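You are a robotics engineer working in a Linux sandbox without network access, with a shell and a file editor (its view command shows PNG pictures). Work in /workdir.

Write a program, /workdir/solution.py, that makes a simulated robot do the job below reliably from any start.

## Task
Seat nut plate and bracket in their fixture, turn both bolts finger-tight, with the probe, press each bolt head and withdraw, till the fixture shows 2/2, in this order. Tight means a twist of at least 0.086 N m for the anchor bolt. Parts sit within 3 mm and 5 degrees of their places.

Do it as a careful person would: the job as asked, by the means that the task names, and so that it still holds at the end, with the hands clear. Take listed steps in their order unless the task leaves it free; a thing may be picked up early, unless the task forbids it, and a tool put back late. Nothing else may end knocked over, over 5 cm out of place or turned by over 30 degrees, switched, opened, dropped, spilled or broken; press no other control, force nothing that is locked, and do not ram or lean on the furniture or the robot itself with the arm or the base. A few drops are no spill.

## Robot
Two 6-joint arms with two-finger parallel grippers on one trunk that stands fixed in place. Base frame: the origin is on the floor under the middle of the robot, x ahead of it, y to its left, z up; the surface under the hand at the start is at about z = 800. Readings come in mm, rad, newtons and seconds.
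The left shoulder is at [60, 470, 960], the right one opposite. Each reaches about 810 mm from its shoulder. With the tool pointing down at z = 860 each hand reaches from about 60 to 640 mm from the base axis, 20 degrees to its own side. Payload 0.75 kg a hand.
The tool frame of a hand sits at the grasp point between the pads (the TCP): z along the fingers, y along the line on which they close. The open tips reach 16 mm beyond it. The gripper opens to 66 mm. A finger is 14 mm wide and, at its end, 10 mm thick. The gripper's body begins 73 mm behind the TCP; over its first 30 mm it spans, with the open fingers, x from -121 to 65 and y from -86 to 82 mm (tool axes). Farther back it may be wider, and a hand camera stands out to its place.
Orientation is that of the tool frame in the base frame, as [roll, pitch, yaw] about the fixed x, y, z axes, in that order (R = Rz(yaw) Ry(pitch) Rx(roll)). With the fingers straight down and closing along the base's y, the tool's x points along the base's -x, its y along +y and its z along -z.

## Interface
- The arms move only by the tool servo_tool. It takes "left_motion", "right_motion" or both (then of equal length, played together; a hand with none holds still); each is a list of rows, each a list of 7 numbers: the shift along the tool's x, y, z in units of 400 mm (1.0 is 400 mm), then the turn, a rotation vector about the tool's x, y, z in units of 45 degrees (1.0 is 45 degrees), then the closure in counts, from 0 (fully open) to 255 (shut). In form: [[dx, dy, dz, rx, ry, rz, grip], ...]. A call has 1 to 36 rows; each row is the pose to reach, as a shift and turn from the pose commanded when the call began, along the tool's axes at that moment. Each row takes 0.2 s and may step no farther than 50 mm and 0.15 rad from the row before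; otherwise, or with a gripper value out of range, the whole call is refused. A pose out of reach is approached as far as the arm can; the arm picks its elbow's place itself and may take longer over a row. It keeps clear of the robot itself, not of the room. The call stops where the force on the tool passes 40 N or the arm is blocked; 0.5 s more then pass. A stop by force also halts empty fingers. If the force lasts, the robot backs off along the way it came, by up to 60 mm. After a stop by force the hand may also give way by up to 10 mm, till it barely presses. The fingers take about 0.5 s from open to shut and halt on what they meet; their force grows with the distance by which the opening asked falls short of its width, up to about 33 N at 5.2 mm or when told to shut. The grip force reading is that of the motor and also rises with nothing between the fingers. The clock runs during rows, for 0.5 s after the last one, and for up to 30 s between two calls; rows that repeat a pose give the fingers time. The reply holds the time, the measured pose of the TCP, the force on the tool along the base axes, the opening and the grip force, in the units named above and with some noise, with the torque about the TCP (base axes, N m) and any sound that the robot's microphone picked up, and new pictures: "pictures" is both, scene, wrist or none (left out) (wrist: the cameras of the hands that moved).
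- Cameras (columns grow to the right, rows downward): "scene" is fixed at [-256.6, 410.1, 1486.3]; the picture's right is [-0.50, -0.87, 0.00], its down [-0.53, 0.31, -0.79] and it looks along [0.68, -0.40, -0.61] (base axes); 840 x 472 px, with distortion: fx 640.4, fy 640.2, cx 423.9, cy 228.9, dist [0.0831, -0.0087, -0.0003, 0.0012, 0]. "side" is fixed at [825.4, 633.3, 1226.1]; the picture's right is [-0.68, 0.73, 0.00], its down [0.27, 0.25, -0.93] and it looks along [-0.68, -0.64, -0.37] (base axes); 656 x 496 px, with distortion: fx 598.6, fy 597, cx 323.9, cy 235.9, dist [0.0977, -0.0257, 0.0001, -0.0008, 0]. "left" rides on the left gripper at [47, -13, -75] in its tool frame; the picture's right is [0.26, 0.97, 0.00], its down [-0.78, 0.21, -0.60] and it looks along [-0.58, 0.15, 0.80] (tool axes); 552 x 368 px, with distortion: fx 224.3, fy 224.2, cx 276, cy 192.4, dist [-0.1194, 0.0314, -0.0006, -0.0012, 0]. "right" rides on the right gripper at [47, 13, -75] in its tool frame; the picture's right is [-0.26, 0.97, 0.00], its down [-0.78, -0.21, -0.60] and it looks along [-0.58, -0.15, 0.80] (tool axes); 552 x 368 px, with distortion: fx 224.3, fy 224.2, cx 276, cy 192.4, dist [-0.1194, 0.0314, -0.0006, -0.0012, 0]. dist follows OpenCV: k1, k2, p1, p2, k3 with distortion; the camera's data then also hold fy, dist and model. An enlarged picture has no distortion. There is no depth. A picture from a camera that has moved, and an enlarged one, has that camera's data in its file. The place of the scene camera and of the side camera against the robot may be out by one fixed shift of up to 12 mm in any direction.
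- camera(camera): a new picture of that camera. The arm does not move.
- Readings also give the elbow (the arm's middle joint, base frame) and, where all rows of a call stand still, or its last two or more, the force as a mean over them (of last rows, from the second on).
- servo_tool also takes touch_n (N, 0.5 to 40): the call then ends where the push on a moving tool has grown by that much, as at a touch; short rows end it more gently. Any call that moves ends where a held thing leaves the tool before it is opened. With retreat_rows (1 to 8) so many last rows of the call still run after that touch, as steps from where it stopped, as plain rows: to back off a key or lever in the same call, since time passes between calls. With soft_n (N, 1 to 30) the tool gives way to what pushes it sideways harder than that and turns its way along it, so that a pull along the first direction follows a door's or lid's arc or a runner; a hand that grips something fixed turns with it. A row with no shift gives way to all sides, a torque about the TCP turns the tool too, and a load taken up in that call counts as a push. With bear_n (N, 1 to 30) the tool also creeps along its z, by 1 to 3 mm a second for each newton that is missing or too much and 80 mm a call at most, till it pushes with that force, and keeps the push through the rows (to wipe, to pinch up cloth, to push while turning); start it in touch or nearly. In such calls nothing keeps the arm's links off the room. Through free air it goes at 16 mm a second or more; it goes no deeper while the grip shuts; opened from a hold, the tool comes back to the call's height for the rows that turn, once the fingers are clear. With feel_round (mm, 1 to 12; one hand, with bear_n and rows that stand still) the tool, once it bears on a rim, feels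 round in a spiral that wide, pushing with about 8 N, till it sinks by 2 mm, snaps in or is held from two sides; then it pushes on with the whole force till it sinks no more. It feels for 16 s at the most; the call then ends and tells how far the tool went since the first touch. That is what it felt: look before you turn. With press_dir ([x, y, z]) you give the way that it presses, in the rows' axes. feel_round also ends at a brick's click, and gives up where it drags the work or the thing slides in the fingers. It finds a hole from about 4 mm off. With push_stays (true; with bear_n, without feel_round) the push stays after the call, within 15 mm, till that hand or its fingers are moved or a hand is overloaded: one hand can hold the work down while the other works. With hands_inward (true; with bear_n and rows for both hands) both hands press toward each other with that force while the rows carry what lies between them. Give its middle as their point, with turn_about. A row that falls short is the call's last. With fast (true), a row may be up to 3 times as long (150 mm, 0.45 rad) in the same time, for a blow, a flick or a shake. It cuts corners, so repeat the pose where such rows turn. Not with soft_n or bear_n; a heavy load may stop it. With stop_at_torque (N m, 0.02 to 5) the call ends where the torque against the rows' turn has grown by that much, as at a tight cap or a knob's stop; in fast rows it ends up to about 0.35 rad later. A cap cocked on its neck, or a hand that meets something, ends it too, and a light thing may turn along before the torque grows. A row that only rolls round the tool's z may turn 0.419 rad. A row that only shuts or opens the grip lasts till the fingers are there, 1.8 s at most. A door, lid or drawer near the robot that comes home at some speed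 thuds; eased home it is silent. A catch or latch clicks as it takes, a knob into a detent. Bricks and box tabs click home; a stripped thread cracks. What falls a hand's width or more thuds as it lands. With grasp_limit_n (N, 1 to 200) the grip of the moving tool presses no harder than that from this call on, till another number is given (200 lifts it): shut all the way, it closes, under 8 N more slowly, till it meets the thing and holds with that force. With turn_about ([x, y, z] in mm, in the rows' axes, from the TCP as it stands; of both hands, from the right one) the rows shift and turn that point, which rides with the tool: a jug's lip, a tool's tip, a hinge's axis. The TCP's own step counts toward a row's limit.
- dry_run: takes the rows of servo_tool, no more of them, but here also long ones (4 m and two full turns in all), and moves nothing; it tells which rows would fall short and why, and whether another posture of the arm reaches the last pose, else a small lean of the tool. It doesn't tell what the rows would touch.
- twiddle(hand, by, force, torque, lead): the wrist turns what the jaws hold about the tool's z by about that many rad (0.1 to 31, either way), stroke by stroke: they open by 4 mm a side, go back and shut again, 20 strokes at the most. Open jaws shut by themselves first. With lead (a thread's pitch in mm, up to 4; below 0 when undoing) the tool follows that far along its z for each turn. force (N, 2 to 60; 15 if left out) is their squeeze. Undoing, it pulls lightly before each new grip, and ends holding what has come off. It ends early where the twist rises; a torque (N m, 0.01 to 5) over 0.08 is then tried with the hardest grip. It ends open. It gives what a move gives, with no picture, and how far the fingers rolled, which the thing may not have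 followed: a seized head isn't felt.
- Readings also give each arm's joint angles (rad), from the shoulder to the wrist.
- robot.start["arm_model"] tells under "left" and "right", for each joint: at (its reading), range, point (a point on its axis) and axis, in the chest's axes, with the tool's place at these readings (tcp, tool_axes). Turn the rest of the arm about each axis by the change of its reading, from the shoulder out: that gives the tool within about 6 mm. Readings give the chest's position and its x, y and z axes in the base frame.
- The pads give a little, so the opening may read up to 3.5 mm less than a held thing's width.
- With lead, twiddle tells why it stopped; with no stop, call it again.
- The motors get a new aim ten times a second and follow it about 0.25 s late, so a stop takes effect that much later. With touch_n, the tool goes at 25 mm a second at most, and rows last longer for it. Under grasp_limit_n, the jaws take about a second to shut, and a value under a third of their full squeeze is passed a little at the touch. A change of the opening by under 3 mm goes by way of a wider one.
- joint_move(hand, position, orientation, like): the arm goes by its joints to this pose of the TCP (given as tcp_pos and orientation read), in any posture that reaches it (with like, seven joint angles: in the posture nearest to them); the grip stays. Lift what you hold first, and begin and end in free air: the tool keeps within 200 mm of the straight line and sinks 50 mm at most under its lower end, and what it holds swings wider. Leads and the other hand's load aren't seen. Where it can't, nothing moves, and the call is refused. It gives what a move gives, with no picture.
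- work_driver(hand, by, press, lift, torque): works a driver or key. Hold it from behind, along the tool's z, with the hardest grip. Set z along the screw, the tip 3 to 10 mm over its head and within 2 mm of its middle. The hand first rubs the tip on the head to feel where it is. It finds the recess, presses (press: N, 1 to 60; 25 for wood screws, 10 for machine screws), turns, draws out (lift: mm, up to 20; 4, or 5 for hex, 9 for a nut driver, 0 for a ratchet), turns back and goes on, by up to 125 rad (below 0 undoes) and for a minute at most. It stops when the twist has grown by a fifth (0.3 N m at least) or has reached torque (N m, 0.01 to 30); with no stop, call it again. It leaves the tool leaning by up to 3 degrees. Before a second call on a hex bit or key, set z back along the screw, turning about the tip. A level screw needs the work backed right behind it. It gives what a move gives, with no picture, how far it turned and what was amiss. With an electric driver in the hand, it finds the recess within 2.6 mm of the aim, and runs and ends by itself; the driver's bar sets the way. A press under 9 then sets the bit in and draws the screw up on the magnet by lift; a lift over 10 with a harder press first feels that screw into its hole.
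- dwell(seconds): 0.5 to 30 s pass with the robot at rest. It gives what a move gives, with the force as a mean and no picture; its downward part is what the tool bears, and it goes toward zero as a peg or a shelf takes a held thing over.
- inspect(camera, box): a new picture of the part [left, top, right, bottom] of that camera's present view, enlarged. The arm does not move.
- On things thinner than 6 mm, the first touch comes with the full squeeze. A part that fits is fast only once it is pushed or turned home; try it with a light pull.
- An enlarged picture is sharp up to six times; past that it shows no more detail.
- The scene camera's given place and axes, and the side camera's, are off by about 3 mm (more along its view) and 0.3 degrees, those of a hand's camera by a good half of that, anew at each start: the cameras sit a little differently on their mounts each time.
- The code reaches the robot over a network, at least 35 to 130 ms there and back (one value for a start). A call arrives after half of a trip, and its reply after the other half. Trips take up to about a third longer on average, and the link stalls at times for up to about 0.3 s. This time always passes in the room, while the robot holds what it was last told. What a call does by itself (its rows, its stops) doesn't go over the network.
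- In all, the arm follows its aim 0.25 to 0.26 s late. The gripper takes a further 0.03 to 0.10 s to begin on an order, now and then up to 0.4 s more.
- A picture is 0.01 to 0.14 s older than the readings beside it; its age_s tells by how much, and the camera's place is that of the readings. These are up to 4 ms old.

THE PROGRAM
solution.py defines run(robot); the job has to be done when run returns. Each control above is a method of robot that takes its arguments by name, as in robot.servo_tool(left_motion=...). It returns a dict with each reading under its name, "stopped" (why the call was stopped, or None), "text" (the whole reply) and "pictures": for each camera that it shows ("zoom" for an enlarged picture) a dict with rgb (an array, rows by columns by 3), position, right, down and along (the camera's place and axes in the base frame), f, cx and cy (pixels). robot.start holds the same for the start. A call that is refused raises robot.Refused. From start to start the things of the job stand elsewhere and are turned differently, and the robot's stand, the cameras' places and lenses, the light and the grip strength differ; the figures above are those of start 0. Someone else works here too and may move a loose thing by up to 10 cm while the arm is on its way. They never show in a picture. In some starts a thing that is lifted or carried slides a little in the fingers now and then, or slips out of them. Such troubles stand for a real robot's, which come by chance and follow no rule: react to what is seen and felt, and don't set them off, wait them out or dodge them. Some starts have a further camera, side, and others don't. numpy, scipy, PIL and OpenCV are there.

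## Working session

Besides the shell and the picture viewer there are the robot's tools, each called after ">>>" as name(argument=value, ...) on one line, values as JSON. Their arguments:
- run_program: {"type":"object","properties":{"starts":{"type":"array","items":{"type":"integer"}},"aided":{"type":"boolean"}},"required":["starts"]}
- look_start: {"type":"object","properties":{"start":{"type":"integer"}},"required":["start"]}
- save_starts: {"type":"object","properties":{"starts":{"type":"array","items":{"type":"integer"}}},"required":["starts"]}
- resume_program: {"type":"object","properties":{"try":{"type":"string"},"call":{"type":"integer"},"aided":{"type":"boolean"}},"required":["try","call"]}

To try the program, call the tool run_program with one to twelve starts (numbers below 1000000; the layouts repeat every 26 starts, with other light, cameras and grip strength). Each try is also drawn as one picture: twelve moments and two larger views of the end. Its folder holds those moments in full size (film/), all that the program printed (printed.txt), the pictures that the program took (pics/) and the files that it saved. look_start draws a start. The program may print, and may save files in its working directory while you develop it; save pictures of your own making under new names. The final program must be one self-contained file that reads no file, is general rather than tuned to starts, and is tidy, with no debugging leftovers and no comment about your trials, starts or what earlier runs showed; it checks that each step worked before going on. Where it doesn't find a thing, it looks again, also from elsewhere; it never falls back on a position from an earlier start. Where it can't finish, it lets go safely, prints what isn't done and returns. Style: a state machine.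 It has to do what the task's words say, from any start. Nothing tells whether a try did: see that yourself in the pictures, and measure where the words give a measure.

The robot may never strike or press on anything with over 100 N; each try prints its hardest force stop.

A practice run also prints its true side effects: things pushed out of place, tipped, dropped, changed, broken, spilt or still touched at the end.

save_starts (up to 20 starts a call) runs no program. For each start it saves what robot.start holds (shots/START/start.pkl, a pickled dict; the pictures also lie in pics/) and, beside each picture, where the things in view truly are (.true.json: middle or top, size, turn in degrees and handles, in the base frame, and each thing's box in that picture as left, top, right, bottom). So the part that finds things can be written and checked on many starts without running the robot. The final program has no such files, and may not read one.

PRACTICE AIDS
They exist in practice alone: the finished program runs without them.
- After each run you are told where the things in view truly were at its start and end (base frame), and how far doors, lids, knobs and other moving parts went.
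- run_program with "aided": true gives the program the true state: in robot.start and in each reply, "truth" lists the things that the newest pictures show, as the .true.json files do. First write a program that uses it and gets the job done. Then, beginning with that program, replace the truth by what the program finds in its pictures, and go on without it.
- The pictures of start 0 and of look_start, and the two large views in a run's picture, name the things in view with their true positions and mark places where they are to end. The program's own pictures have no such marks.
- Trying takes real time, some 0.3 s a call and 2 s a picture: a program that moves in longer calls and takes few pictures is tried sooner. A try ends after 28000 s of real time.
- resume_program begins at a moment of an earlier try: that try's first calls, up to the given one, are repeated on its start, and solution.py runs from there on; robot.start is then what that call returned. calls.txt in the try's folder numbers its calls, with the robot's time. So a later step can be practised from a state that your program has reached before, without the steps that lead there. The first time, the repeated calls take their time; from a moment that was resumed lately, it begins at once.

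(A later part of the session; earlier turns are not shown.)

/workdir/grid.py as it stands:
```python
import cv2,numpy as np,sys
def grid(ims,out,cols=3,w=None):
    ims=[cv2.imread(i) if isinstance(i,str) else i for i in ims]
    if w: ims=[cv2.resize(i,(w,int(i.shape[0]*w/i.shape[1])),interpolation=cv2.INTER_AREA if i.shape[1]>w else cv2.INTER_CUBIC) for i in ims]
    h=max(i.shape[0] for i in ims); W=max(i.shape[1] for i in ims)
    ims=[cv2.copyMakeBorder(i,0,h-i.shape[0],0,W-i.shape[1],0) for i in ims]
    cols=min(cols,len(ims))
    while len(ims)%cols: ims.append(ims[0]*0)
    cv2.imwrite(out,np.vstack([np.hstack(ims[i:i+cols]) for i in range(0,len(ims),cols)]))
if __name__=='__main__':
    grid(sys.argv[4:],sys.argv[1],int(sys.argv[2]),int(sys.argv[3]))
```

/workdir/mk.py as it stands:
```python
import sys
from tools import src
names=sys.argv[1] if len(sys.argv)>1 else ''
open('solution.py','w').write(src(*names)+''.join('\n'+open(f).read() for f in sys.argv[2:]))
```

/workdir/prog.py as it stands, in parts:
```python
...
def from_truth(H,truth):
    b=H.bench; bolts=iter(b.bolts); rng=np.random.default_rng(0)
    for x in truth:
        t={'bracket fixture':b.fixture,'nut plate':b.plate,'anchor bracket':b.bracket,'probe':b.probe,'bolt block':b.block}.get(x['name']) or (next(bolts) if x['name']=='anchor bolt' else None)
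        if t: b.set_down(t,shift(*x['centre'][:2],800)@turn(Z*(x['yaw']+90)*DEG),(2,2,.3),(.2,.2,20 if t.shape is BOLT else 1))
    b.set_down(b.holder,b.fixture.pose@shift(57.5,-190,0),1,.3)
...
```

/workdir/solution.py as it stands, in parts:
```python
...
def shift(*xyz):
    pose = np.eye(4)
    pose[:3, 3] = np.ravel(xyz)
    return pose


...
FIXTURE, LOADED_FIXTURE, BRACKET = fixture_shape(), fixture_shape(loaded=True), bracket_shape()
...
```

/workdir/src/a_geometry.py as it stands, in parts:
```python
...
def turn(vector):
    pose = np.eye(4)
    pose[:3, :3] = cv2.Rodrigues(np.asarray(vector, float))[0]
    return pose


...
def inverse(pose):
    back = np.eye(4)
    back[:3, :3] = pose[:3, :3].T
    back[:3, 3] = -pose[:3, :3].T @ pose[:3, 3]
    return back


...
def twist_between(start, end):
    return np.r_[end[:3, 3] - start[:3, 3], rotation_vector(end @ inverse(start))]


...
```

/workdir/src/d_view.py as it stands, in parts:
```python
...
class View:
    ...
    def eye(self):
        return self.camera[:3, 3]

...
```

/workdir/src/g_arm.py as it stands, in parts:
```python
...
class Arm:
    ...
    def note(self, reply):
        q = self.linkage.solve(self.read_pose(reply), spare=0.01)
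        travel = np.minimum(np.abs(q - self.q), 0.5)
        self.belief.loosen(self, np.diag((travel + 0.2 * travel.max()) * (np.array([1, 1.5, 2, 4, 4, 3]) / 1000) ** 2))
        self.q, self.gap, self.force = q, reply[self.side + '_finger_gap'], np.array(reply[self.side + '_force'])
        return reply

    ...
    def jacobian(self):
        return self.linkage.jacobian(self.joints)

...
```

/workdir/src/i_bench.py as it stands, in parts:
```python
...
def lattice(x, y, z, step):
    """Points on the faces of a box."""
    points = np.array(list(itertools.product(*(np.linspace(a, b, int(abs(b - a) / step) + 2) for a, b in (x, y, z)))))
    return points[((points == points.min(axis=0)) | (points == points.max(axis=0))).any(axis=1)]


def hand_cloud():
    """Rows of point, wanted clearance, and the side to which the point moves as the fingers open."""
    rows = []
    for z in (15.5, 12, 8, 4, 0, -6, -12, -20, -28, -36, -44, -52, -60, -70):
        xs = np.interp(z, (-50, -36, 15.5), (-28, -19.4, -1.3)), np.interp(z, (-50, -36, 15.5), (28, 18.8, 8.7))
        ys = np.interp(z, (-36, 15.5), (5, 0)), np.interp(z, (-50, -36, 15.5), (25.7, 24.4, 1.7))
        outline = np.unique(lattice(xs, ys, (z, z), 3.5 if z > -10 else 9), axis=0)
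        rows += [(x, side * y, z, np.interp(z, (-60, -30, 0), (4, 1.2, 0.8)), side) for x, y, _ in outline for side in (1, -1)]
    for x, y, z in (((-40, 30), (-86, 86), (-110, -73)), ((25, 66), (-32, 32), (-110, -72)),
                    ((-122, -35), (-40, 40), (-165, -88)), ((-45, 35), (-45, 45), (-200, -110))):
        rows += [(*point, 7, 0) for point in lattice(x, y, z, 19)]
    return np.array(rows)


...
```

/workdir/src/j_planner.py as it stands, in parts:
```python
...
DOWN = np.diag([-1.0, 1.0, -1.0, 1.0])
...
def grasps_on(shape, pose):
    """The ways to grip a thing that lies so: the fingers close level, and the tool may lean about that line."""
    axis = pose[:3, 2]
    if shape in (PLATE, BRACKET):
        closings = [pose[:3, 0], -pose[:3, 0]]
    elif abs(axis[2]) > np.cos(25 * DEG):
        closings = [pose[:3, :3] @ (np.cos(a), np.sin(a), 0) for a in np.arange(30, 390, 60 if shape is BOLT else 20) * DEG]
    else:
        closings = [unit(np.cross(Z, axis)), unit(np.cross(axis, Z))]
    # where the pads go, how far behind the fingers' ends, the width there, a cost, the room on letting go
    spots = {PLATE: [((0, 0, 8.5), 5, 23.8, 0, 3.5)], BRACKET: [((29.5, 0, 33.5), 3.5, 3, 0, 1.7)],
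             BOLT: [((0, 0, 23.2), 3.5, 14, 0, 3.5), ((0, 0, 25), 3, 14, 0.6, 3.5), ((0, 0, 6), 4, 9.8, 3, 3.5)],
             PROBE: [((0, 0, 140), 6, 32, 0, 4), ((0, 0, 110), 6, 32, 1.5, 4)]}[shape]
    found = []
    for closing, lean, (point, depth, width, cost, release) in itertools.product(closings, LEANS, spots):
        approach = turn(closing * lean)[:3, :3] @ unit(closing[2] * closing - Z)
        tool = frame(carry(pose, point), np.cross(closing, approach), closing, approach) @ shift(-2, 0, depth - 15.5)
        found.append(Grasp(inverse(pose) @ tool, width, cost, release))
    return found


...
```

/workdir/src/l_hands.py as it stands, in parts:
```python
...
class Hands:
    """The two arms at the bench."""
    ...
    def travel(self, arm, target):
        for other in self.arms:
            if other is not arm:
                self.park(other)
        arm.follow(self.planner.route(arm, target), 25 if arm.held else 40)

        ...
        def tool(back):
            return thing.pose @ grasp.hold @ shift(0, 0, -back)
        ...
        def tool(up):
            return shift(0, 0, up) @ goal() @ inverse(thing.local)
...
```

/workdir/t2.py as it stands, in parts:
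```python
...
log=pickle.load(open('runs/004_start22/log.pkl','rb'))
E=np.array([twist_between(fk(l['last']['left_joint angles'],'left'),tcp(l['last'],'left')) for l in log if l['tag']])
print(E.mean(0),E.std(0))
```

View /workdir/start0/pics/000_scene.png

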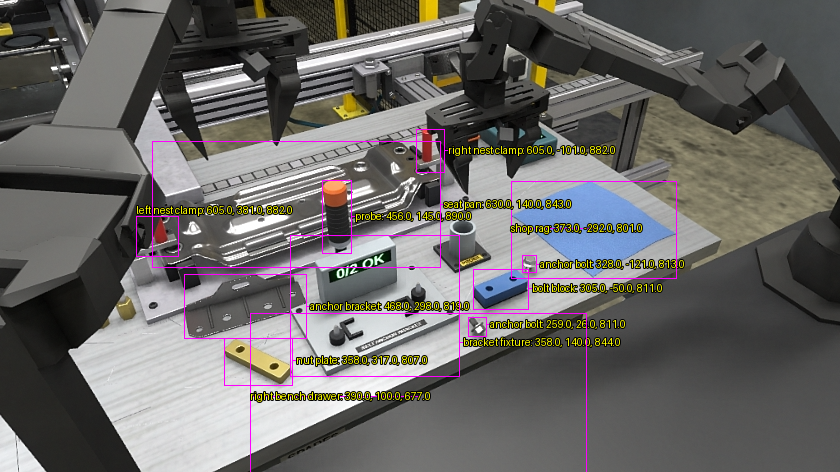

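```bash
cd /workdir && python - <<'E'
import re
s=open('src/i_bench.py').read()
old=s[s.index("    for z in (15.5, 12, 8"):s.index("    for x, y, z in (((-40, 30)")]
new='''    for z, half, thick in ((16.2, 7.7, 10), (12, 7.7, 10), (8, 7.7, 10), (3, 7.7, 10), (-3, 7.7, 10.5), (-10, 9, 13),
                           (-18, 19, 24), (-26, 19, 24), (-35, 19, 24), (-45, 28, 26), (-57, 28, 26), (-70, 28, 26)):
        outline = np.unique(lattice((-half, half), (0 if z > -15 else 3, thick), (z, z), 4 if z > -15 else 8), axis=0)
        rows += [(x, side * y, z, np.interp(z, (-60, -30, 0), (4, 1.2, 0.8)), side) for x, y, _ in outline for side in (1, -1)]
'''
s=s.replace(old,new); open('src/i_bench.py','w').write(s)
s=open('src/j_planner.py').read()
s=s.replace("@ shift(-2, 0, depth - 15.5)","@ shift(0, 0, depth - 16.2)")
s=s.replace("PLATE: [((0, 0, 8.5), 5, 23.8, 0, 3.5)], BRACKET: [((29.5, 0, 33.5), 3.5, 3, 0, 1.7)]","PLATE: [((0, 0, 8.5), 5, 23.8, 0, 3.5)], BRACKET: [((29.5, 0, 34), 3.5, 3, 0, 3)]")
open('src/j_planner.py','w').write(s)
E
python mk.py abcdefghijl prog.py test1.py && python -c "
import solution" && echo ok
```

```text
ok
```

>>> run_program(starts=[22,4,10], aided=true)

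```text
start 22: the program ran to its end; ended at 203 s after 162 calls; force stops 0; side effects: none; picture: runs/014_start22/film.png
truly, at the start (base frame, mm): nut plate middle [260.0, 245.0, 807.0], turned -84.0 degrees; anchor bracket middle [335.0, 411.0, 819.0], turned -80.0 degrees; anchor bolt middle [261.0, -34.0, 813.0], turned -26.0 degrees; anchor bolt middle [396.0, -122.0, 813.0], turned 107.0 degrees; probe middle [472.0, 56.0, 890.0], turned -11.0 degrees; bracket fixture middle [358.0, 140.0, 844.0], turned -90.0 degrees; bolt block middle [305.0, -50.0, 811.0], turned -90.0 degrees; shop rag middle [373.0, -292.0, 801.0]; right nest clamp middle [605.0, -101.0, 882.0], turned to 0.0 degrees (shut 0.0, open 100.0); right bench drawer middle [390.0, 100.0, 677.0], slid to 0.0 (shut 0.0, open 330.0)
truly, at the end (base frame, mm): nut plate middle [342.0, 140.0, 823.0], turned -91.0 degrees; anchor bracket middle [333.0, 463.0, 819.0], turned -80.0 degrees; anchor bolt middle [336.0, 170.0, 839.0], turned 22.0 degrees; anchor bolt middle [396.0, -122.0, 813.0], turned 107.0 degrees; probe middle [472.0, 56.0, 890.0], turned -11.0 degrees; bracket fixture middle [358.0, 140.0, 844.0], turned -90.0 degrees; right bench drawer middle [390.0, 100.0, 677.0], slid to 0.0 (shut 0.0, open 330.0); bolt block middle [305.0, -50.0, 811.0], turned -90.0 degrees; seat pan middle [630.0, 140.0, 843.0], turned -90.0 degrees; left nest clamp middle [605.0, 381.0, 882.0], turned to 0.0 degrees (shut 0.0, open 100.0); alignment pin middle [545.0, 450.0, 827.0], turned -70.0 degrees; shop rag middle [373.0, -292.0, 801.0]; alignment pin middle [545.0, 485.0, 827.0], turned -90.0 degrees; right nest clamp middle [605.0, -101.0, 882.0], turned to 0.0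 degrees (shut 0.0, open 100.0); flange bolt middle [545.0, 565.0, 826.0], turned -44.0 degrees
truly, parts that move: right nest clamp turns from 0 (shut) to 100 (open) degrees: 0 at the start, 0 to 0 on the way, 0 at the end; right bench drawer slides from 0 (shut) to 330 (open) mm: 0 at the start, 0 to 0 on the way, 0 at the end; left nest clamp turns from 0 (shut) to 100 (open) degrees: 0 at the start, 0 to 0 on the way, 0 at the end

start 4: the program ran to its end; ended at 214 s after 154 calls; force stops 0; side effects: none; picture: runs/014_start4/film.png
truly, at the start (base frame, mm): nut plate middle [286.0, 319.0, 807.0], turned -140.0 degrees; anchor bracket middle [422.0, 347.0, 819.0], turned -121.0 degrees; anchor bolt middle [349.0, -42.0, 813.0], turned 124.0 degrees; anchor bolt middle [249.0, -2.0, 813.0], turned 80.0 degrees; probe middle [465.0, -19.0, 890.0], turned -140.0 degrees; bracket fixture middle [358.0, 90.0, 844.0], turned -90.0 degrees; bolt block middle [305.0, -100.0, 811.0], turned -90.0 degrees; right nest clamp middle [605.0, -151.0, 882.0], turned to 0.0 degrees (shut 0.0, open 100.0); shop rag middle [373.0, -342.0, 801.0]; right bench drawer middle [390.0, 50.0, 677.0], slid to 0.0 (shut 0.0, open 330.0); left nest clamp middle [605.0, 331.0, 882.0], turned to 0.0 degrees (shut 0.0, open 100.0); seat pan middle [630.0, 90.0, 843.0], turned -90.0 degrees
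truly, at the end (base frame, mm): nut plate middle [340.0, 88.0, 823.0], turned 90.0 degrees; anchor bracket middle [354.0, 91.0, 849.0], turned -89.0 degrees; anchor bolt middle [341.0, 119.0, 838.0], turned 140.0 degrees; anchor bolt middle [249.0, -2.0, 813.0], turned 80.0 degrees; probe middle [465.0, -19.0, 890.0], turned -140.0 degrees; bracket fixture middle [358.0, 90.0, 844.0], turned -90.0 degrees; bolt block middle [305.0, -100.0, 811.0], turned -90.0 degrees; right bench drawer middle [390.0, 50.0, 677.0], slid to 0.0 (shut 0.0, open 330.0); seat pan middle [630.0, 90.0, 843.0], turned -90.0 degrees; shop rag middle [373.0, -342.0, 801.0]; left nest clamp middle [605.0, 331.0, 882.0], turned to 0.0 degrees (shut 0.0, open 100.0); alignment pin middle [545.0, 400.0, 827.0], turned -70.0 degrees; right nest clamp middle [605.0, -151.0, 882.0], turned to 0.0 degrees (shut 0.0, open 100.0); alignment pin middle [545.0, 435.0, 827.0], turned -90.0 degrees
truly, parts that move: right nest clamp turns from 0 (shut) to 100 (open) degrees: 0 at the start, 0 to 0 on the way, 0 at the end; right bench drawer slides from 0 (shut) to 330 (open) mm: 0 at the start, 0 to 0 on the way, 0 at the end; left nest clamp turns from 0 (shut) to 100 (open) degrees: 0 at the start, 0 to 0 on the way, 0 at the end

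start 10: the program ran to its end; ended at 114 s after 80 calls; force stops 0; side effects: none; picture: runs/014_start10/film.png
truly, at the start (base frame, mm): nut plate middle [332.0, 404.0, 807.0], turned 28.0 degrees; anchor bracket middle [448.0, 494.0, 819.0], turned -98.0 degrees; anchor bolt middle [462.0, 229.0, 813.0], turned 103.0 degrees; anchor bolt middle [366.0, 96.0, 813.0], turned -75.0 degrees; probe middle [307.0, -63.0, 890.0], turned -99.0 degrees; bracket fixture middle [358.0, 240.0, 844.0], turned -90.0 degrees; shop rag middle [373.0, -192.0, 801.0]; left nest clamp middle [605.0, 481.0, 882.0], turned to 0.0 degrees (shut 0.0, open 100.0); battery charger plug middle [740.0, -280.0, 940.0], turned -90.0 degrees; alignment pin middle [545.0, 550.0, 827.0], turned -70.0 degrees; battery charger middle [660.0, -240.0, 823.0], turned -90.0 degrees; seat pan middle [629.0, 240.0, 843.0], turned -90.0 degrees; bolt block middle [305.0, 50.0, 811.0], turned -90.0 degrees; alignment pin middle [545.0, 585.0, 827.0], turned -90.0 degrees; battery charger cord middle [710.0, -275.0, 828.0]
truly, at the end (base frame, mm): nut plate middle [340.0, 238.0, 823.0], turned -89.0 degrees; anchor bracket middle [359.0, 241.0, 850.0], turned -87.0 degrees; anchor bolt middle [462.0, 229.0, 813.0], turned 103.0 degrees; anchor bolt middle [366.0, 96.0, 813.0], turned -75.0 degrees; probe middle [307.0, -63.0, 890.0], turned -99.0 degrees; bracket fixture middle [358.0, 240.0, 844.0], turned -90.0 degrees; bolt block middle [305.0, 50.0, 811.0], turned -90.0 degrees; seat pan middle [629.0, 240.0, 843.0], turned -90.0 degrees; right nest clamp middle [605.0, -1.0, 882.0], turned to 0.0 degrees (shut 0.0, open 100.0); left nest clamp middle [605.0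, 481.0, 882.0], turned to 0.0 degrees (shut 0.0, open 100.0); alignment pin middle [545.0, 550.0, 827.0], turned -70.0 degrees; alignment pin middle [545.0, 585.0, 827.0], turned -90.0 degrees; shop rag middle [373.0, -192.0, 801.0]
truly, parts that move: left nest clamp turns from 0 (shut) to 100 (open) degrees: 0 at the start, 0 to 0 on the way, 0 at the end; right nest clamp turns from 0 (shut) to 100 (open) degrees: 0 at the start, 0 to 0 on the way, 0 at the end; right bench drawer slides from 0 (shut) to 330 (open) mm: 0 at the start, 0 to 0 on the way, 0 at the end
EXC
```

```bash
cd /workdir && grep -v ' play ' runs/014_start4/log.txt | cut -c1-190
```

```text
calib True [ 45.77  11.82 -75.61]
    5 fit fix sup 0.72 seen 0.67 [ 12.31 -24.83  -8.21  -4.7   -2.14   2.97] sd [20.93 20.34 14.88  2.86  2.59  3.33]
    7 fit fix sup 0.70 seen 0.35 [ 0.34  1.65 -0.22 -0.24 -0.27 -0.27] sd [1.24 1.31 1.59 0.44 0.52 0.37]
    9 fit fix sup 0.69 seen 0.92 [-0.05 -0.61 -1.03 -0.43  0.29 -0.33] sd [1.16 1.19 1.42 0.44 0.42 0.34]
offsets [-0.23 -0.95  0.61  4.16 -3.46  2.12] [ 45.87  11.85 -75.46]
calib True [ 48.1  -13.15 -75.46]
    14 fit fix sup 0.75 seen 0.93 [-5.84  7.61 -2.39  0.63  2.12  0.96] sd [18.84 19.47 10.71  2.81  2.62  3.31]
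    16 fit fix sup 0.78 seen 0.86 [-0.23 -0.13 -0.42  0.12  0.02 -0.03] sd [1.22 1.16 1.35 0.43 0.47 0.34]
    18 fit fix sup 0.77 seen 0.81 [ 0.63 -0.5  -0.12  0.08  0.07 -0.04] sd [0.95 1.11 1.05 0.36 0.39 0.3 ]
offsets [-0.87 -0.44  0.58  1.27 -1.79  0.08] [ 48.13 -13.12 -75.36]
PLAN nut plate 0.18586732821585789 left 0.1s lean 0.0
    19 gap asked 39.8 got 40.1
    21 fit plate sup 0.87 seen 1.00 [ 2.    1.53 -1.09  0.28  0.28  0.13] sd [4.22 3.97 1.17 0.38 0.41 3.26]
    23 fit plate sup 0.85 seen 1.00 [-0.02  0.52 -0.36  0.51  0.22 -0.08] sd [0.57 0.62 0.78 0.33 0.38 0.31]
    24 settle 1 [-0.02  0.22 -7.56  0.32 -0.05 -0.16] -> [ 0.    0.26 -0.7   0.21 -0.23  0.43] z 834.3 F [ 0.1 -1.8  5.7]
    28 settle 3 [ 0.42  0.93 -0.13  0.02  0.04  0.42] -> [0.2  0.03 0.06 0.1  0.11 0.36] z 819.6 F [ 7.8 -6.5 -6.2]
    29 fit plate sup 0.84 seen 1.00 [ 0.24  0.21  0.15  0.49 -0.1  -0.07] sd [0.45 0.49 0.67 0.3  0.34 0.26]
    29 settle 0 [-0.34  0.08 -0.11  0.3   0.1   0.25] -> [-0.34  0.08 -0.11  0.3   0.1   0.25] z 819.8 F [ 7.8 -6.5 -6.2]
    30 gap asked 0.0 got 23.1
    31 fit plate sup 0.83 seen 0.85 [ 0.3   0.84 -0.46  1.1  -0.08 -0.56] sd [1.31 1.22 1.63 3.46 3.63 3.01]
    33 fit plate sup 0.85 seen 0.81 [-0.3  -0.43  0.5   0.16  0.36 -0.13] sd [1.06 1.1  1.24 3.04 3.04 3.01]
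in hand [-0.07  0.6   0.06 -1.44 -0.71  0.43]
    36 fit fix sup 0.71 seen 0.33 [ 0.02 -1.04  1.55 -0.02 -0.12  0.06] sd [1.23 1.47 1.2  0.41 0.39 0.35]
    36 fit plate sup 0.84 seen 0.85 [-0.04 -0.24 -3.11  0.17  0.06  0.06] sd [1.03 1.12 1.23 2.04 2.07 2.02]
    38 fit fix sup 0.77 seen 0.33 [-0.02  0.08  0.68  0.15 -0.31  0.01] sd [0.32 0.54 0.71 0.3  0.33 0.28]
    38 fit plate sup 0.82 seen 0.85 [-0.04 -0.35 -0.71 -0.41 -0.03  0.03] sd [0.37 0.51 0.74 0.47 1.36 0.31]
    45 settle 7 [ 0.67 -0.87  2.18 -0.02 -0.23  0.34] -> [-0.36 -0.28 -0.34  0.3   0.1   0.08] z 844.0 F [ 2.  -2.3 -1.1]
    47 settle 2 [-0.36 -0.28 -3.34  0.3   0.1   0.08] -> [-0.78  0.21 -3.26  0.54  0.16 -0.25] z 843.9 F [-1.5  1.9  1. ]
    49 settle 2 [-0.78  0.21 -6.26  0.54  0.16 -0.25] -> [-0.45 -1.11 -5.23  0.25  0.05 -0.03] z 842.9 F [-3.   3.3  1.1]
    51 settle 2 [-0.45 -1.11 -8.23  0.25  0.05 -0.03] -> [-1.34  0.98 -6.49  0.65  0.39 -0.18] z 841.1 F [-2.9  6.2  3.6]
    53 settle 2 [-1.34  0.98 -9.29  0.65  0.39 -0.18] -> [-1.54  3.2  -8.95  0.82  0.79  0.23] z 840.8 F [ 0.7 -1.2  7.4]
    55 settle 2 [-1.54  3.2  -9.95  0.82  0.79  0.23] -> [-1.6   3.29 -9.67  0.76  0.96  0.24] z 840.5 F [-7.5  8.   6.5]
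    56 fit fix sup 0.76 seen 0.31 [ 0.04  0.01  0.18  0.08 -0.18 -0.02] sd [0.33 0.53 0.63 0.27 0.3  0.26]
    56 fit plate sup 0.81 seen 0.86 [ 0.12 -0.12  0.   -0.17 -0.21  0.02] sd [0.32 0.47 0.65 0.37 1.13 0.26]
at [ 1.38 -3.03  5.43 -0.92 -1.12 -0.08]
    57 gap asked 31.1 got 31.2
    59 fit fix sup 0.74 seen 0.47 [-0.39 -0.2  -0.5   0.02 -0.04  0.09] sd [0.42 0.64 0.7  0.27 0.29 0.25]
    59 fit plate sup 0.87 seen 1.00 [-0.75 -0.15 -2.22 -3.49  0.15  0.5 ] sd [2.15 2.08 1.68 2.02 2.02 2.12]
left at [ 0.47 -2.97  3.6  -4.38 -0.92  0.47]
PLAN bracket 2.0161206566274905 left 0.2s lean 0.0
    60 gap asked 19.0 got 19.5
    62 fit bracket sup 0.74 seen 0.71 [ 4.14 -2.36  0.38  0.06  0.11  0.04] sd [3.87 3.85 1.   0.35 0.38 3.24]
    64 fit bracket sup 0.74 seen 0.67 [ 0.27 -0.05  0.4  -0.02 -0.04  0.02] sd [0.54 0.69 0.83 0.32 0.34 0.31]
    65 settle 1 [-1.27 -1.08 -8.59  0.34  0.27  0.13] -> [ 0.36  0.82  0.77 -0.24 -0.56  0.21] z 860.0 F [-2.8  1.3  3.1]
    71 settle 5 [-0.49  1.37 -0.52  0.14  0.03 -0.17] -> [ 0.47 -0.13  0.03 -0.4  -0.45 -0.05] z 846.7 F [-6.2  2.6  1.2]
    72 fit bracket sup 0.69 seen 0.66 [ 0.18  0.14  0.28 -0.02 -0.13  0.05] sd [0.45 0.57 0.73 0.3  0.31 0.26]
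    72 settle 0 [ 0.51 -0.47  0.24 -0.27 -0.54 -0.1 ] -> [ 0.51 -0.47  0.24 -0.27 -0.54 -0.1 ] z 846.5 F [-6.2  2.6  1.2]
    73 gap asked 0.0 got 2.5
    74 fit bracket sup 0.75 seen 0.45 [ 0.04  0.84  0.82 -1.37  0.74  0.12] sd [1.07 1.43 1.64 3.77 3.3  3.01]
    76 fit bracket sup 0.74 seen 0.45 [ 0.2   0.1   0.24 -0.05 -0.28  0.08] sd [1.04 1.14 1.3  3.06 3.04 3.02]
in hand [ 0.68  0.84 -0.74 -0.95 -1.41 -0.08]
    78 fit fix sup 0.65 seen 0.24 [-0.19 -0.34 -0.57  0.03 -0.08 -0.11] sd [1.13 1.35 1.04 0.31 0.31 0.32]
    78 fit bracket sup 0.70 seen 0.45 [-0.18  0.    0.29 -0.57  0.39 -0.09] sd [1.04 1.13 1.29 2.1  2.05 2.03]
    80 fit fix sup 0.76 seen 0.28 [-0.11 -0.08 -0.06 -0.03 -0.02 -0.04] sd [0.38 0.75 0.83 0.27 0.25 0.28]
    80 fit bracket sup 0.68 seen 0.44 [ 0.1   0.04 -0.1   0.25 -0.08  0.15] sd [0.28 0.53 0.82 0.61 0.47 0.34]
    88 settle 8 [-1.64  0.   -1.7  -0.26  0.5  -0.21] -> [ 0.78 -0.67 -0.37 -0.15 -0.26  0.68] z 890.6 F [  9.  -11.8  -6.7]
    90 settle 2 [ 0.78 -0.67 -3.37 -0.15 -0.26  0.68] -> [-0.03  0.12 -2.06  0.14  0.02  0.59] z 889.4 F [ 1.3 -0.5 -3.5]
    92 settle 2 [-0.03  0.12 -5.06  0.14  0.02  0.59] -> [-0.02  0.18 -4.96  0.14  0.02  0.48] z 889.3 F [-2.6  1.5 -2.2]
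    94 settle 2 [-0.02  0.18 -7.96  0.14  0.02  0.48] -> [-1.08  1.51 -8.47  0.43  0.25  0.32] z 889.9 F [-8.7  9.7 -2.8]
    96 settle 2 [ -1.08   1.51 -11.47   0.43   0.25   0.32] -> [ 0.13  0.55 -5.56  0.29  0.01 -0.42] z 883.9 F [ 5.9 -6.8  0.9]
    98 settle 2 [ 0.13  0.55 -8.56  0.29  0.01 -0.42] -> [-1.49  1.42 -7.51  0.56  0.42  0.12] z 883.1 F [-0.1  0.1  1.3]
    100 settle 2 [ -1.49   1.42 -10.51   0.56   0.42   0.12] -> [ -1.59   1.32 -10.31   0.56   0.42   0.12] z 882.9 F [-4.2  4.5 -1. ]
    102 settle 2 [ -1.59   1.32 -13.31   0.56   0.42   0.12] -> [ -1.59   1.12 -11.96   0.45   0.3   -0.06] z 881.5 F [-11.5  12.3   1.5]
    104 settle 2 [ -1.59   1.12 -12.76   0.45   0.3   -0.06] -> [ -1.89   1.22 -12.46   0.45   0.3   -0.06] z 881.2 F [-8.8 11.9  4.4]
    106 settle 2 [ -1.89   1.22 -13.46   0.45   0.3   -0.06] -> [ -2.49   1.53 -12.86   0.51   0.3   -0.17] z 880.6 F [-1.6  3.7  7.4]
    107 fit fix sup 0.62 seen 0.31 [ 0.24  0.05  0.28 -0.05 -0.06 -0.05] sd [0.4  0.68 0.76 0.26 0.25 0.27]
    107 fit bracket sup 0.51 seen 0.45 [-0.11 -0.18  0.24 -0.21  0.06  0.35] sd [0.23 0.48 0.72 0.48 0.37 0.28]
at [ 2.42 -0.95  9.16 -0.76 -0.32  0.38]
    108 gap asked 9.5 got 9.1
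    110 fit fix sup 0.71 seen 0.40 [-0.46  0.26 -0.11 -0.03  0.07  0.12] sd [0.5  0.82 0.83 0.27 0.25 0.26]
    110 fit bracket sup 0.62 seen 0.56 [-3.29  0.49  1.62 -1.11 -2.31  0.45] sd [1.84 1.87 1.7  2.02 2.01 2.09]
left at [-0.76 -0.74 10.38 -1.87 -2.59  0.8 ]
PLAN first bolt 0.4746491377857919 left 0.1s lean 7.999999999999981
    111 gap asked 30.0 got 30.3
    113 fit bolt sup 0.65 seen 1.00 [ 4.13 -0.37 -0.22 -0.14  0.07  4.63] sd [ 3.79  3.8   1.08  0.34  0.33 20.23]
    115 fit bolt sup 0.59 seen 1.00 [-0.09  0.23  0.19 -0.12  0.01  0.34] sd [0.42 0.77 0.84 0.32 0.32 1.13]
    118 settle 3 [ 0.01  0.68 -9.13  0.15  0.17  0.37] -> [-0.81  0.25  1.29  0.19  0.34 -0.19] z 848.3 F [ 3.8 -7.2  4.2]
    121 settle 2 [ 0.37 -1.19  2.3  -0.4   0.07  0.02] -> [ 0.49  0.23 -0.49 -0.33 -0.03  0.08] z 836.3 F [-12.9  19.8   0.9]
    122 fit bolt sup 0.57 seen 1.00 [ 0.07  0.39  0.49 -0.25  0.17  0.09] sd [0.37 0.65 0.71 0.31 0.3  0.83]
    122 settle 0 [ 0.39 -0.06 -0.36 -0.37  0.03  0.02] -> [ 0.39 -0.06 -0.36 -0.37  0.03  0.02] z 836.1 F [-12.9  19.8   0.9]
    123 gap asked 0.0 got 15.8
    124 fit bolt sup 0.71 seen 0.69 [-0.31  1.19  1.83 -1.99 -1.09 -4.56] sd [0.88 1.57 1.62 3.99 3.04 3.01]
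    126 fit bolt sup 0.74 seen 0.69 [ 0.76 -0.88 -1.13 -2.98 -1.95 -1.68] sd [1.06 1.18 1.24 3.05 3.06 3.13]
in hand [-0.13  0.83 -0.28 -1.4  -5.64  6.43]
    128 fit fixL sup 0.85 seen 0.48 [ 0.04 -0.44 -0.48 -0.19  0.02 -0.06] sd [1.1  1.18 1.1  0.3  0.29 0.3 ]
    128 fit bracket sup 0.30 seen 0.54 [-0.03 -0.05 -0.78 -0.4   0.1  -0.03] sd [0.61 0.64 1.05 0.91 0.48 0.37]
    128 fit bolt sup 0.66 seen 0.68 [ 0.01 -0.8  -0.06 -1.9  -0.08  0.18] sd [1.15 1.07 1.25 2.11 2.09 2.21]
    130 fit fixL sup 0.85 seen 0.46 [ 0.08  0.05 -0.08 -0.11  0.01 -0.06] sd [0.56 0.42 0.76 0.24 0.25 0.26]
    130 fit bracket sup 0.32 seen 0.45 [ 1.75  0.03 -0.07  0.17 -0.28 -0.17] sd [0.55 0.62 1.01 0.91 0.48 0.37]
    130 fit bolt sup 0.73 seen 0.64 [-0.15 -0.09 -0.12 -0.47  0.55  0.47] sd [0.62 0.5  0.86 1.11 0.91 1.54]
    138 settle 8 [-1.97  2.68 -5.75  1.19 -0.24 -0.52] -> [ 0.49 -0.68  0.97  0.18  0.25  0.01] z 864.8 F [  3.3  -6.7 -12.9]
    140 settle 2 [ 0.49 -0.68 -2.03  0.18  0.25  0.01] -> [-0.71  0.58 -2.57  0.55  0.62 -0.1 ] z 865.3 F [-1.4  2.3 -2.4]
    142 settle 2 [-0.71  0.58 -5.57  0.55  0.62 -0.1 ] -> [-0.89  0.85 -5.17  0.68  0.59 -0.16] z 864.9 F [ 1.8 -3.7  3.9]
    144 settle 2 [-0.89  0.85 -8.17  0.68  0.59 -0.16] -> [-1.05  0.69 -8.17  0.76  0.52 -0.1 ] z 864.9 F [-2.9  3.6  6.5]
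    146 settle 2 [-1.05  0.69 -8.37  0.76  0.52 -0.1 ] -> [-1.15  0.69 -8.17  0.76  0.52 -0.1 ] z 864.7 F [-8.   9.6  5.1]
    148 settle 2 [-1.15  0.69 -9.17  0.76  0.52 -0.1 ] -> [-1.21  0.73 -9.18  0.83  0.61  0.13] z 864.7 F [-10.9  14.    4.1]
    149 fit fixL sup 0.85 seen 0.43 [ 0.02 -0.26 -0.03 -0.17 -0.08 -0.05] sd [0.56 0.43 0.71 0.24 0.25 0.25]
    149 fit bracket sup 0.19 seen 0.38 [-0.17  0.15  0.8   0.45 -0.12 -0.1 ] sd [0.55 0.62 0.99 0.91 0.48 0.37]
    149 fit bolt sup 0.67 seen 0.56 [-1.14 -0.08  0.78 -0.82 -0.29 -0.08] sd [0.57 0.44 0.76 0.95 0.82 1.29]
at [ 0.74 -0.83  4.93 -1.56 -0.68 -0.16]
    150 gap asked 21.6 got 21.8
    152 fit fixL sup 0.86 seen 0.53 [ 0.08  0.25 -0.44 -0.04  0.08  0.  ] sd [0.67 0.54 0.78 0.24 0.25 0.24]
    152 fit bracket sup 0.22 seen 0.57 [-0.22  0.24  1.26  0.27 -0.08 -0.12] sd [0.6  0.64 1.04 0.91 0.48 0.36]
    152 fit bolt sup 0.68 seen 1.00 [-0.3  -0.01 -3.33 -0.59  2.07 -0.82] sd [1.78 1.73 1.67 2.01 2.01 2.06]
left at [ 0.09 -0.67  2.15 -2.12  1.38 -0.91]
```

View /workdir/runs/014_start4/film.png

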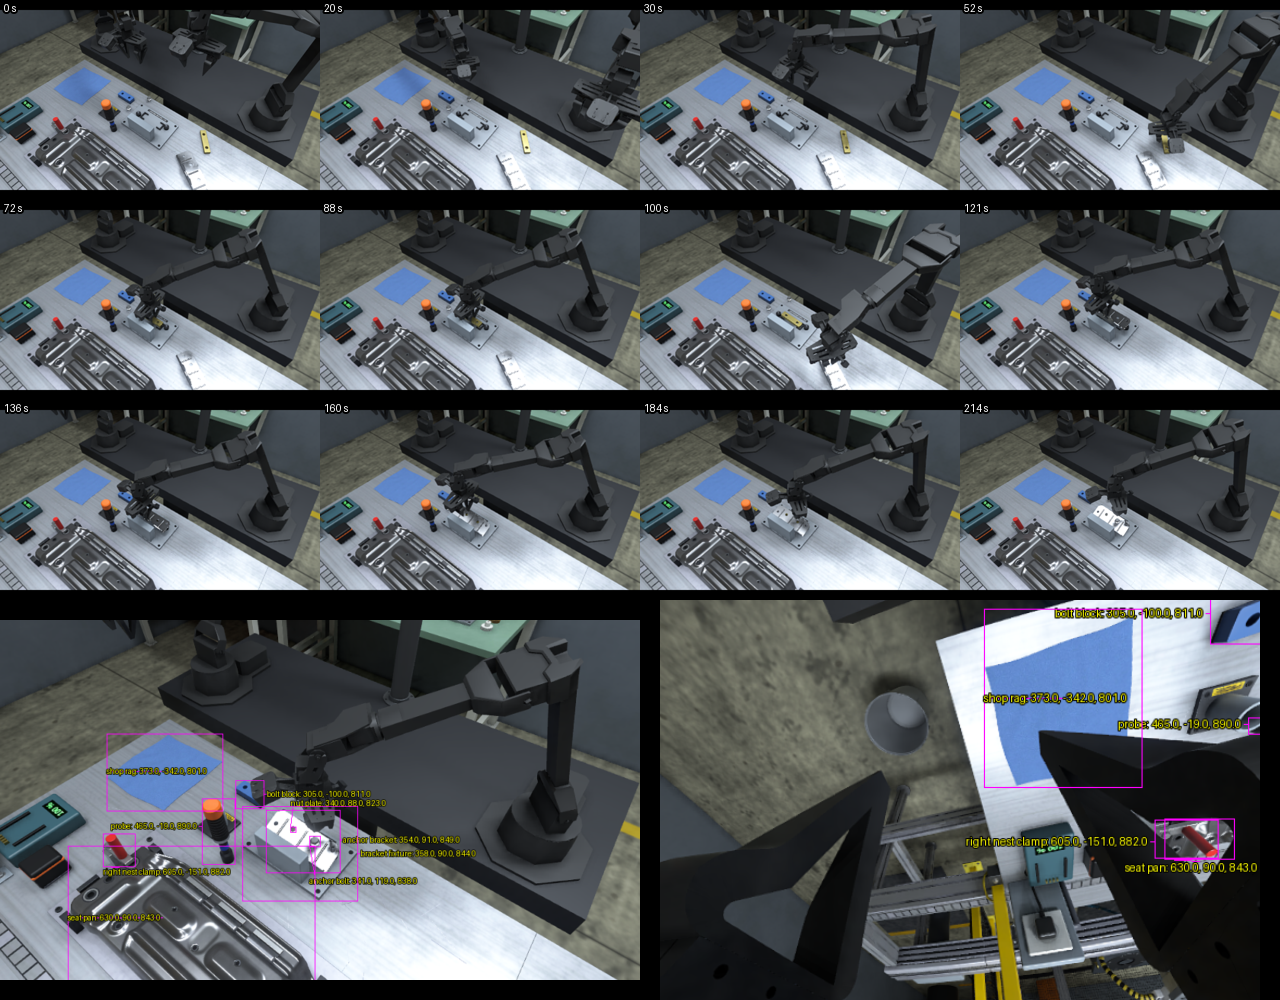

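```bash
cd /workdir && awk '$1>=34 && $1<=59' runs/014_start4/log.txt | cut -c1-220; python grid.py v/a.jpg 2 640 runs/014_start4/f038_fix.jpg runs/014_start4/f056_plate.jpg runs/014_start4/f059_plate.jpg runs/014_start4/f059_fix.jpg
```

```text
      35 play 37 go [  52.91 -229.48   22.27] left [0.06 3.35 0.37 0.22 0.   0.46] dq [-344  503 -893  -18  411 1923] e [ 3 -7 11  2 -1 -6] F [ 2 -2  4]
    36 fit fix sup 0.71 seen 0.33 [ 0.02 -1.04  1.55 -0.02 -0.12  0.06] sd [1.23 1.47 1.2  0.41 0.39 0.35]
    36 fit plate sup 0.84 seen 0.85 [-0.04 -0.24 -3.11  0.17  0.06  0.06] sd [1.03 1.12 1.23 2.04 2.07 2.02]
      37 play 3 go [  0.25   1.77 -11.35] left [ 0.69 -0.55  3.47 -0.45 -0.09  0.47] dq [  2  13  19   3 -32  -5] e [ 2 -7  0 -4  0 -4] F [ 1 -1  2]
    38 fit fix sup 0.77 seen 0.33 [-0.02  0.08  0.68  0.15 -0.31  0.01] sd [0.32 0.54 0.71 0.3  0.33 0.28]
    38 fit plate sup 0.82 seen 0.85 [-0.04 -0.35 -0.71 -0.41 -0.03  0.03] sd [0.37 0.51 0.74 0.47 1.36 0.31]
      39 play 1 go [ 0.41 -0.55  2.78] left [ 0.5  -0.5   3.23 -0.4  -0.28  0.24] dq [ 0 -6  0  0  0 -6] e [ 0 -8  2 -1 -3 -3] F [ 4 -5 -5]
      40 play 1 go [ 0.47 -0.63  3.18] left [ 0.57 -0.93  3.08 -0.29 -0.24  0.07] dq [ 0 -7  0  0  0 -4] e [ 0 -6 -2  0  1 -2] F [ 7 -9 -6]
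      41 play 1 go [ 0.75 -0.99  2.48] left [ 0.55 -0.8   2.48 -0.32 -0.29 -0.23] dq [ 0 -5  0  0 -3  0] e [ 0 -6  1  1 -2  3] F [ 11 -14  -5]
      42 play 1 go [ 0.46 -0.61  3.1 ] left [-0.03 -0.1   2.77 -0.08 -0.05 -0.14] dq [ 0 -7  0  0  0  3] e [ 0 -5 -1  0  5  2] F [ 11 -17  -7]
      43 play 1 go [ 0.25 -0.33  1.66] left [ 0.24 -0.54  0.26 -0.06 -0.11  0.26] dq [ 0 -4  0  0  0  2] e [-1  0 -1  1 -1 -6] F [ 6 -9 -9]
      44 play 1 go [ 0.16 -0.21  1.07] left [-0.33  0.41 -0.36  0.08  0.15  0.08] dq [ 0 -2  0  0  0 -4] e [ 0  1  0 -1  2  0] F [ 10 -15  -7]
      45 play 1 go [-0.16  0.21 -1.08] left [-0.06 -0.19 -0.77 -0.01  0.08 -0.  ] dq [0 2 0 0 0 0] e [ 0  2 -1 -1 -1  1] F [ 2 -2 -1]
    45 settle 7 [ 0.67 -0.87  2.18 -0.02 -0.23  0.34] -> [-0.36 -0.28 -0.34  0.3   0.1   0.08] z 844.0 F [ 2.  -2.3 -1.1]
      46 play 1 go [-0.29 -0.26 -3.35] left [-0.68  0.23 -3.17  0.29  0.24 -0.28] dq [ 0  7  0 -2 -4  0] e [-1  7 -1  0  0  4] F [-2  2  0]
      47 play 1 go [-0.72  0.36 -2.9 ] left [-0.72  0.26 -3.    0.21  0.29 -0.23] dq [ 0  6  0 -2  0  5] e [ 0  7  0 -2  0  5] F [-2  2  1]
    47 settle 2 [-0.36 -0.28 -3.34  0.3   0.1   0.08] -> [-0.78  0.21 -3.26  0.54  0.16 -0.25] z 843.9 F [-1.5  1.9  1. ]
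      48 play 1 go [-0.64  0.16 -6.25] left [-1.11  1.96 -5.98  0.78  0.38  0.29] dq [ 0 13  0 -2 -5  5] e [-1 12  2  3  1 -7] F [-3  4  1]
      49 play 1 go [-1.07  1.94 -5.95] left [-0.3  -1.06 -5.2   0.01  0.35 -0.04] dq [ 0 13  0  2  3 -5] e [ 0 13 -3 -5 -6  3] F [-3  3  1]
    49 settle 2 [-0.78  0.21 -6.26  0.54  0.16 -0.25] -> [-0.45 -1.11 -5.23  0.25  0.05 -0.03] z 842.9 F [-3.   3.3  1.1]
      50 play 1 go [-0.44 -1.11 -8.21] left [-1.31  0.62 -6.46  0.51  0.35 -0.1 ] dq [ -2  17   0   0 -14   0] e [-2 13  1  0 -3  0] F [-2  4  3]
      51 play 1 go [-1.34  0.83 -5.74] left [-1.23  1.04 -5.75  0.52  0.66 -0.08] dq [ 0 12  0 -3  0  0] e [ 1 13 -2 -4  3  4] F [-3  6  4]
    51 settle 2 [-0.45 -1.11 -8.23  0.25  0.05 -0.03] -> [-1.34  0.98 -6.49  0.65  0.39 -0.18] z 841.1 F [-2.9  6.2  3.6]
      52 play 1 go [-1.14  0.84 -9.25] left [-0.91  2.45 -8.97  0.81  0.7  -0.1 ] dq [ 0 19  0 -2 -5  4] e [ 2 18  1 -1 -1  5] F [-3  4  4]
      53 play 1 go [-0.95  2.29 -9.2 ] left [-1.22  2.82 -9.13  0.93  0.81  0.26] dq [ 0 19  0  3  0  0] e [ 2 19  1 -2  2 -2] F [ 1 -1  7]
    53 settle 2 [-1.34  0.98 -9.29  0.65  0.39 -0.18] -> [-1.54  3.2  -8.95  0.82  0.79  0.23] z 840.8 F [ 0.7 -1.2  7.4]
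      54 play 1 go [ -1.21   2.58 -10.66] left [ -1.2    2.6  -10.47   1.08   0.8    0.22] dq [ 0 22  0  3  0 -5] e [ 1 23 -1  0  2 -3] F [-2  3  8]
      55 play 1 go [ -1.16   2.6  -10.61] left [ -1.16   2.7  -10.51   1.03   0.76   0.24] dq [ 1 22  0  0  0 -3] e [ 1 22  0  0  0 -3] F [-8  8  6]
    55 settle 2 [-1.54  3.2  -9.95  0.82  0.79  0.23] -> [-1.6   3.29 -9.67  0.76  0.96  0.24] z 840.5 F [-7.5  8.   6.5]
    56 fit fix sup 0.76 seen 0.31 [ 0.04  0.01  0.18  0.08 -0.18 -0.02] sd [0.33 0.53 0.63 0.27 0.3  0.26]
    56 fit plate sup 0.81 seen 0.86 [ 0.12 -0.12  0.   -0.17 -0.21  0.02] sd [0.32 0.47 0.65 0.37 1.13 0.26]
    57 gap asked 31.1 got 31.2
      58 play 7 go [ 0.37 -0.04 35.  ] left [-1.36 -1.97 -2.91 -0.02  0.43 -0.19] dq [  1 -50 -40   0  91   0] e [-2  9 -5 -7  0  4] F [-1  0 -9]
    59 fit fix sup 0.74 seen 0.47 [-0.39 -0.2  -0.5   0.02 -0.04  0.09] sd [0.42 0.64 0.7  0.27 0.29 0.25]
    59 fit plate sup 0.87 seen 1.00 [-0.75 -0.15 -2.22 -3.49  0.15  0.5 ] sd [2.15 2.08 1.68 2.02 2.02 2.12]
```

View /workdir/v/a.jpg

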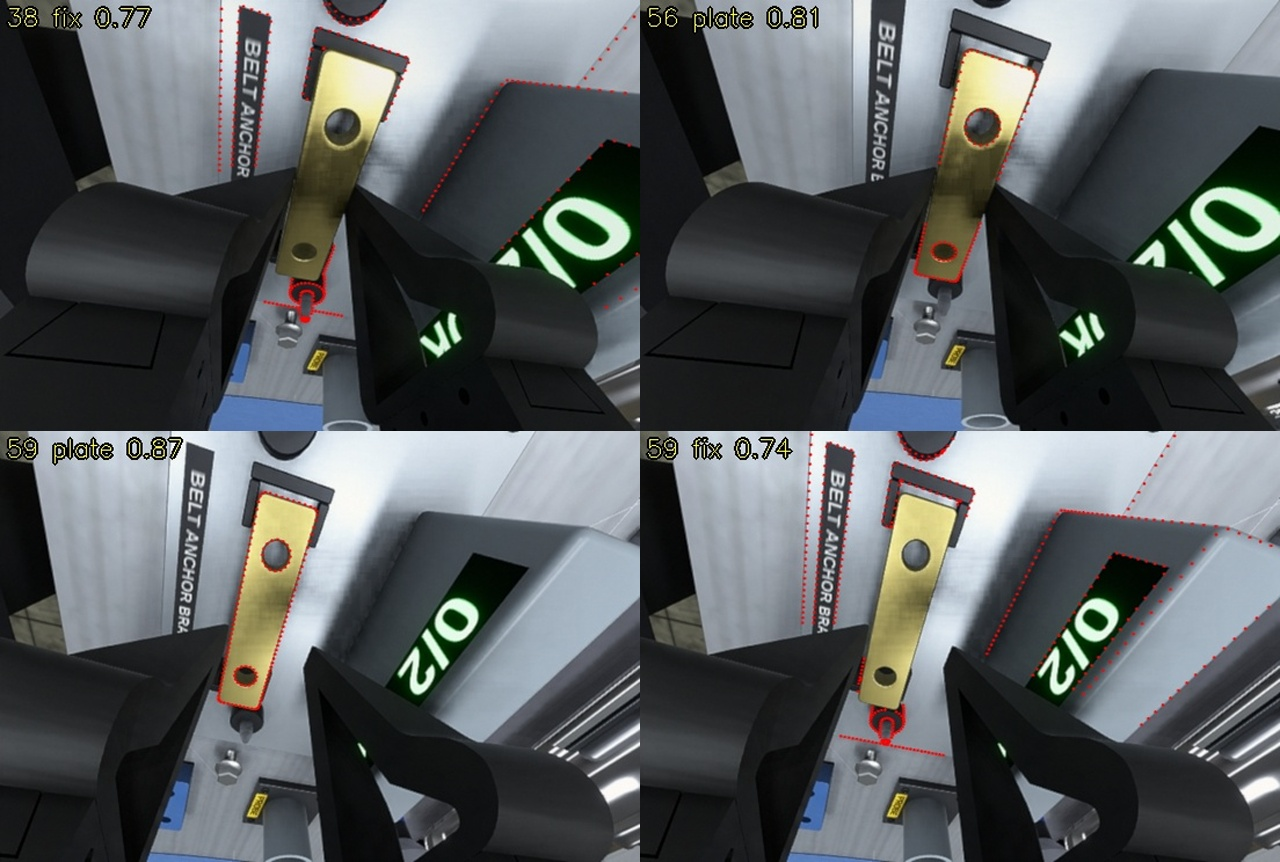

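```bash
cd /workdir && cat > test2.py <<'E'
def test(robot):
    global VERBOSE
    VERBOSE=False
    H=Hands(robot); b=H.bench; from_truth(H,robot.start['truth']); rng=np.random.default_rng(1); D=[]
    for a in H.arms:
        s=1 if a.side=='left' else -1
        for reach,z in ((300,960),(450,960),(570,950)):
            T=shift(a.linkage.shoulder[:2].tolist()+[z])@shift(reach*.62,-s*reach*.78,0)@turn(Z*rng.uniform(-1,1))@DOWN
            T[2,3]=max(z,1010 if reach<500 else 0) if False else z
            H.travel(a,shift(0,0,60)@T if reach<500 else shift(0,0,30)@T)
            cmd=a.q+a.lead; sg=rng.choice([-1,1],6)
            for k in range(40):
                if k%10==0: sg=-sg
                new=cmd+sg*np.array([2,8,4,2.5,3,2.5])/1000
                row=np.r_[twist_between(np.eye(4),inverse(a.linkage.tool(cmd))@a.linkage.tool(new))/np.repeat([400,np.pi/4],3),0].tolist()
                r=a.note(robot.servo_tool(**{a.side+'_motion':[row]*3})); cmd=new
                J=a.linkage.jacobian(a.q); tau=J.T@np.r_[np.array(r[a.side+'_force'])/1000,r[a.side+'_moment']]
                D.append(dict(side=a.side,reach=reach,k=k,cmd=cmd.copy(),q=a.q.copy(),tau=tau,F=r[a.side+'_force'],M=r[a.side+'_moment'],ja=r[a.side+'_joint angles']))
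            a.lead=np.clip(cmd-a.q,-a.SLACK,a.SLACK)
    pickle.dump(D,open('D.pkl','wb'))
E
python mk.py abcdefghijl prog.py test2.py
```

```text
(no output)
```

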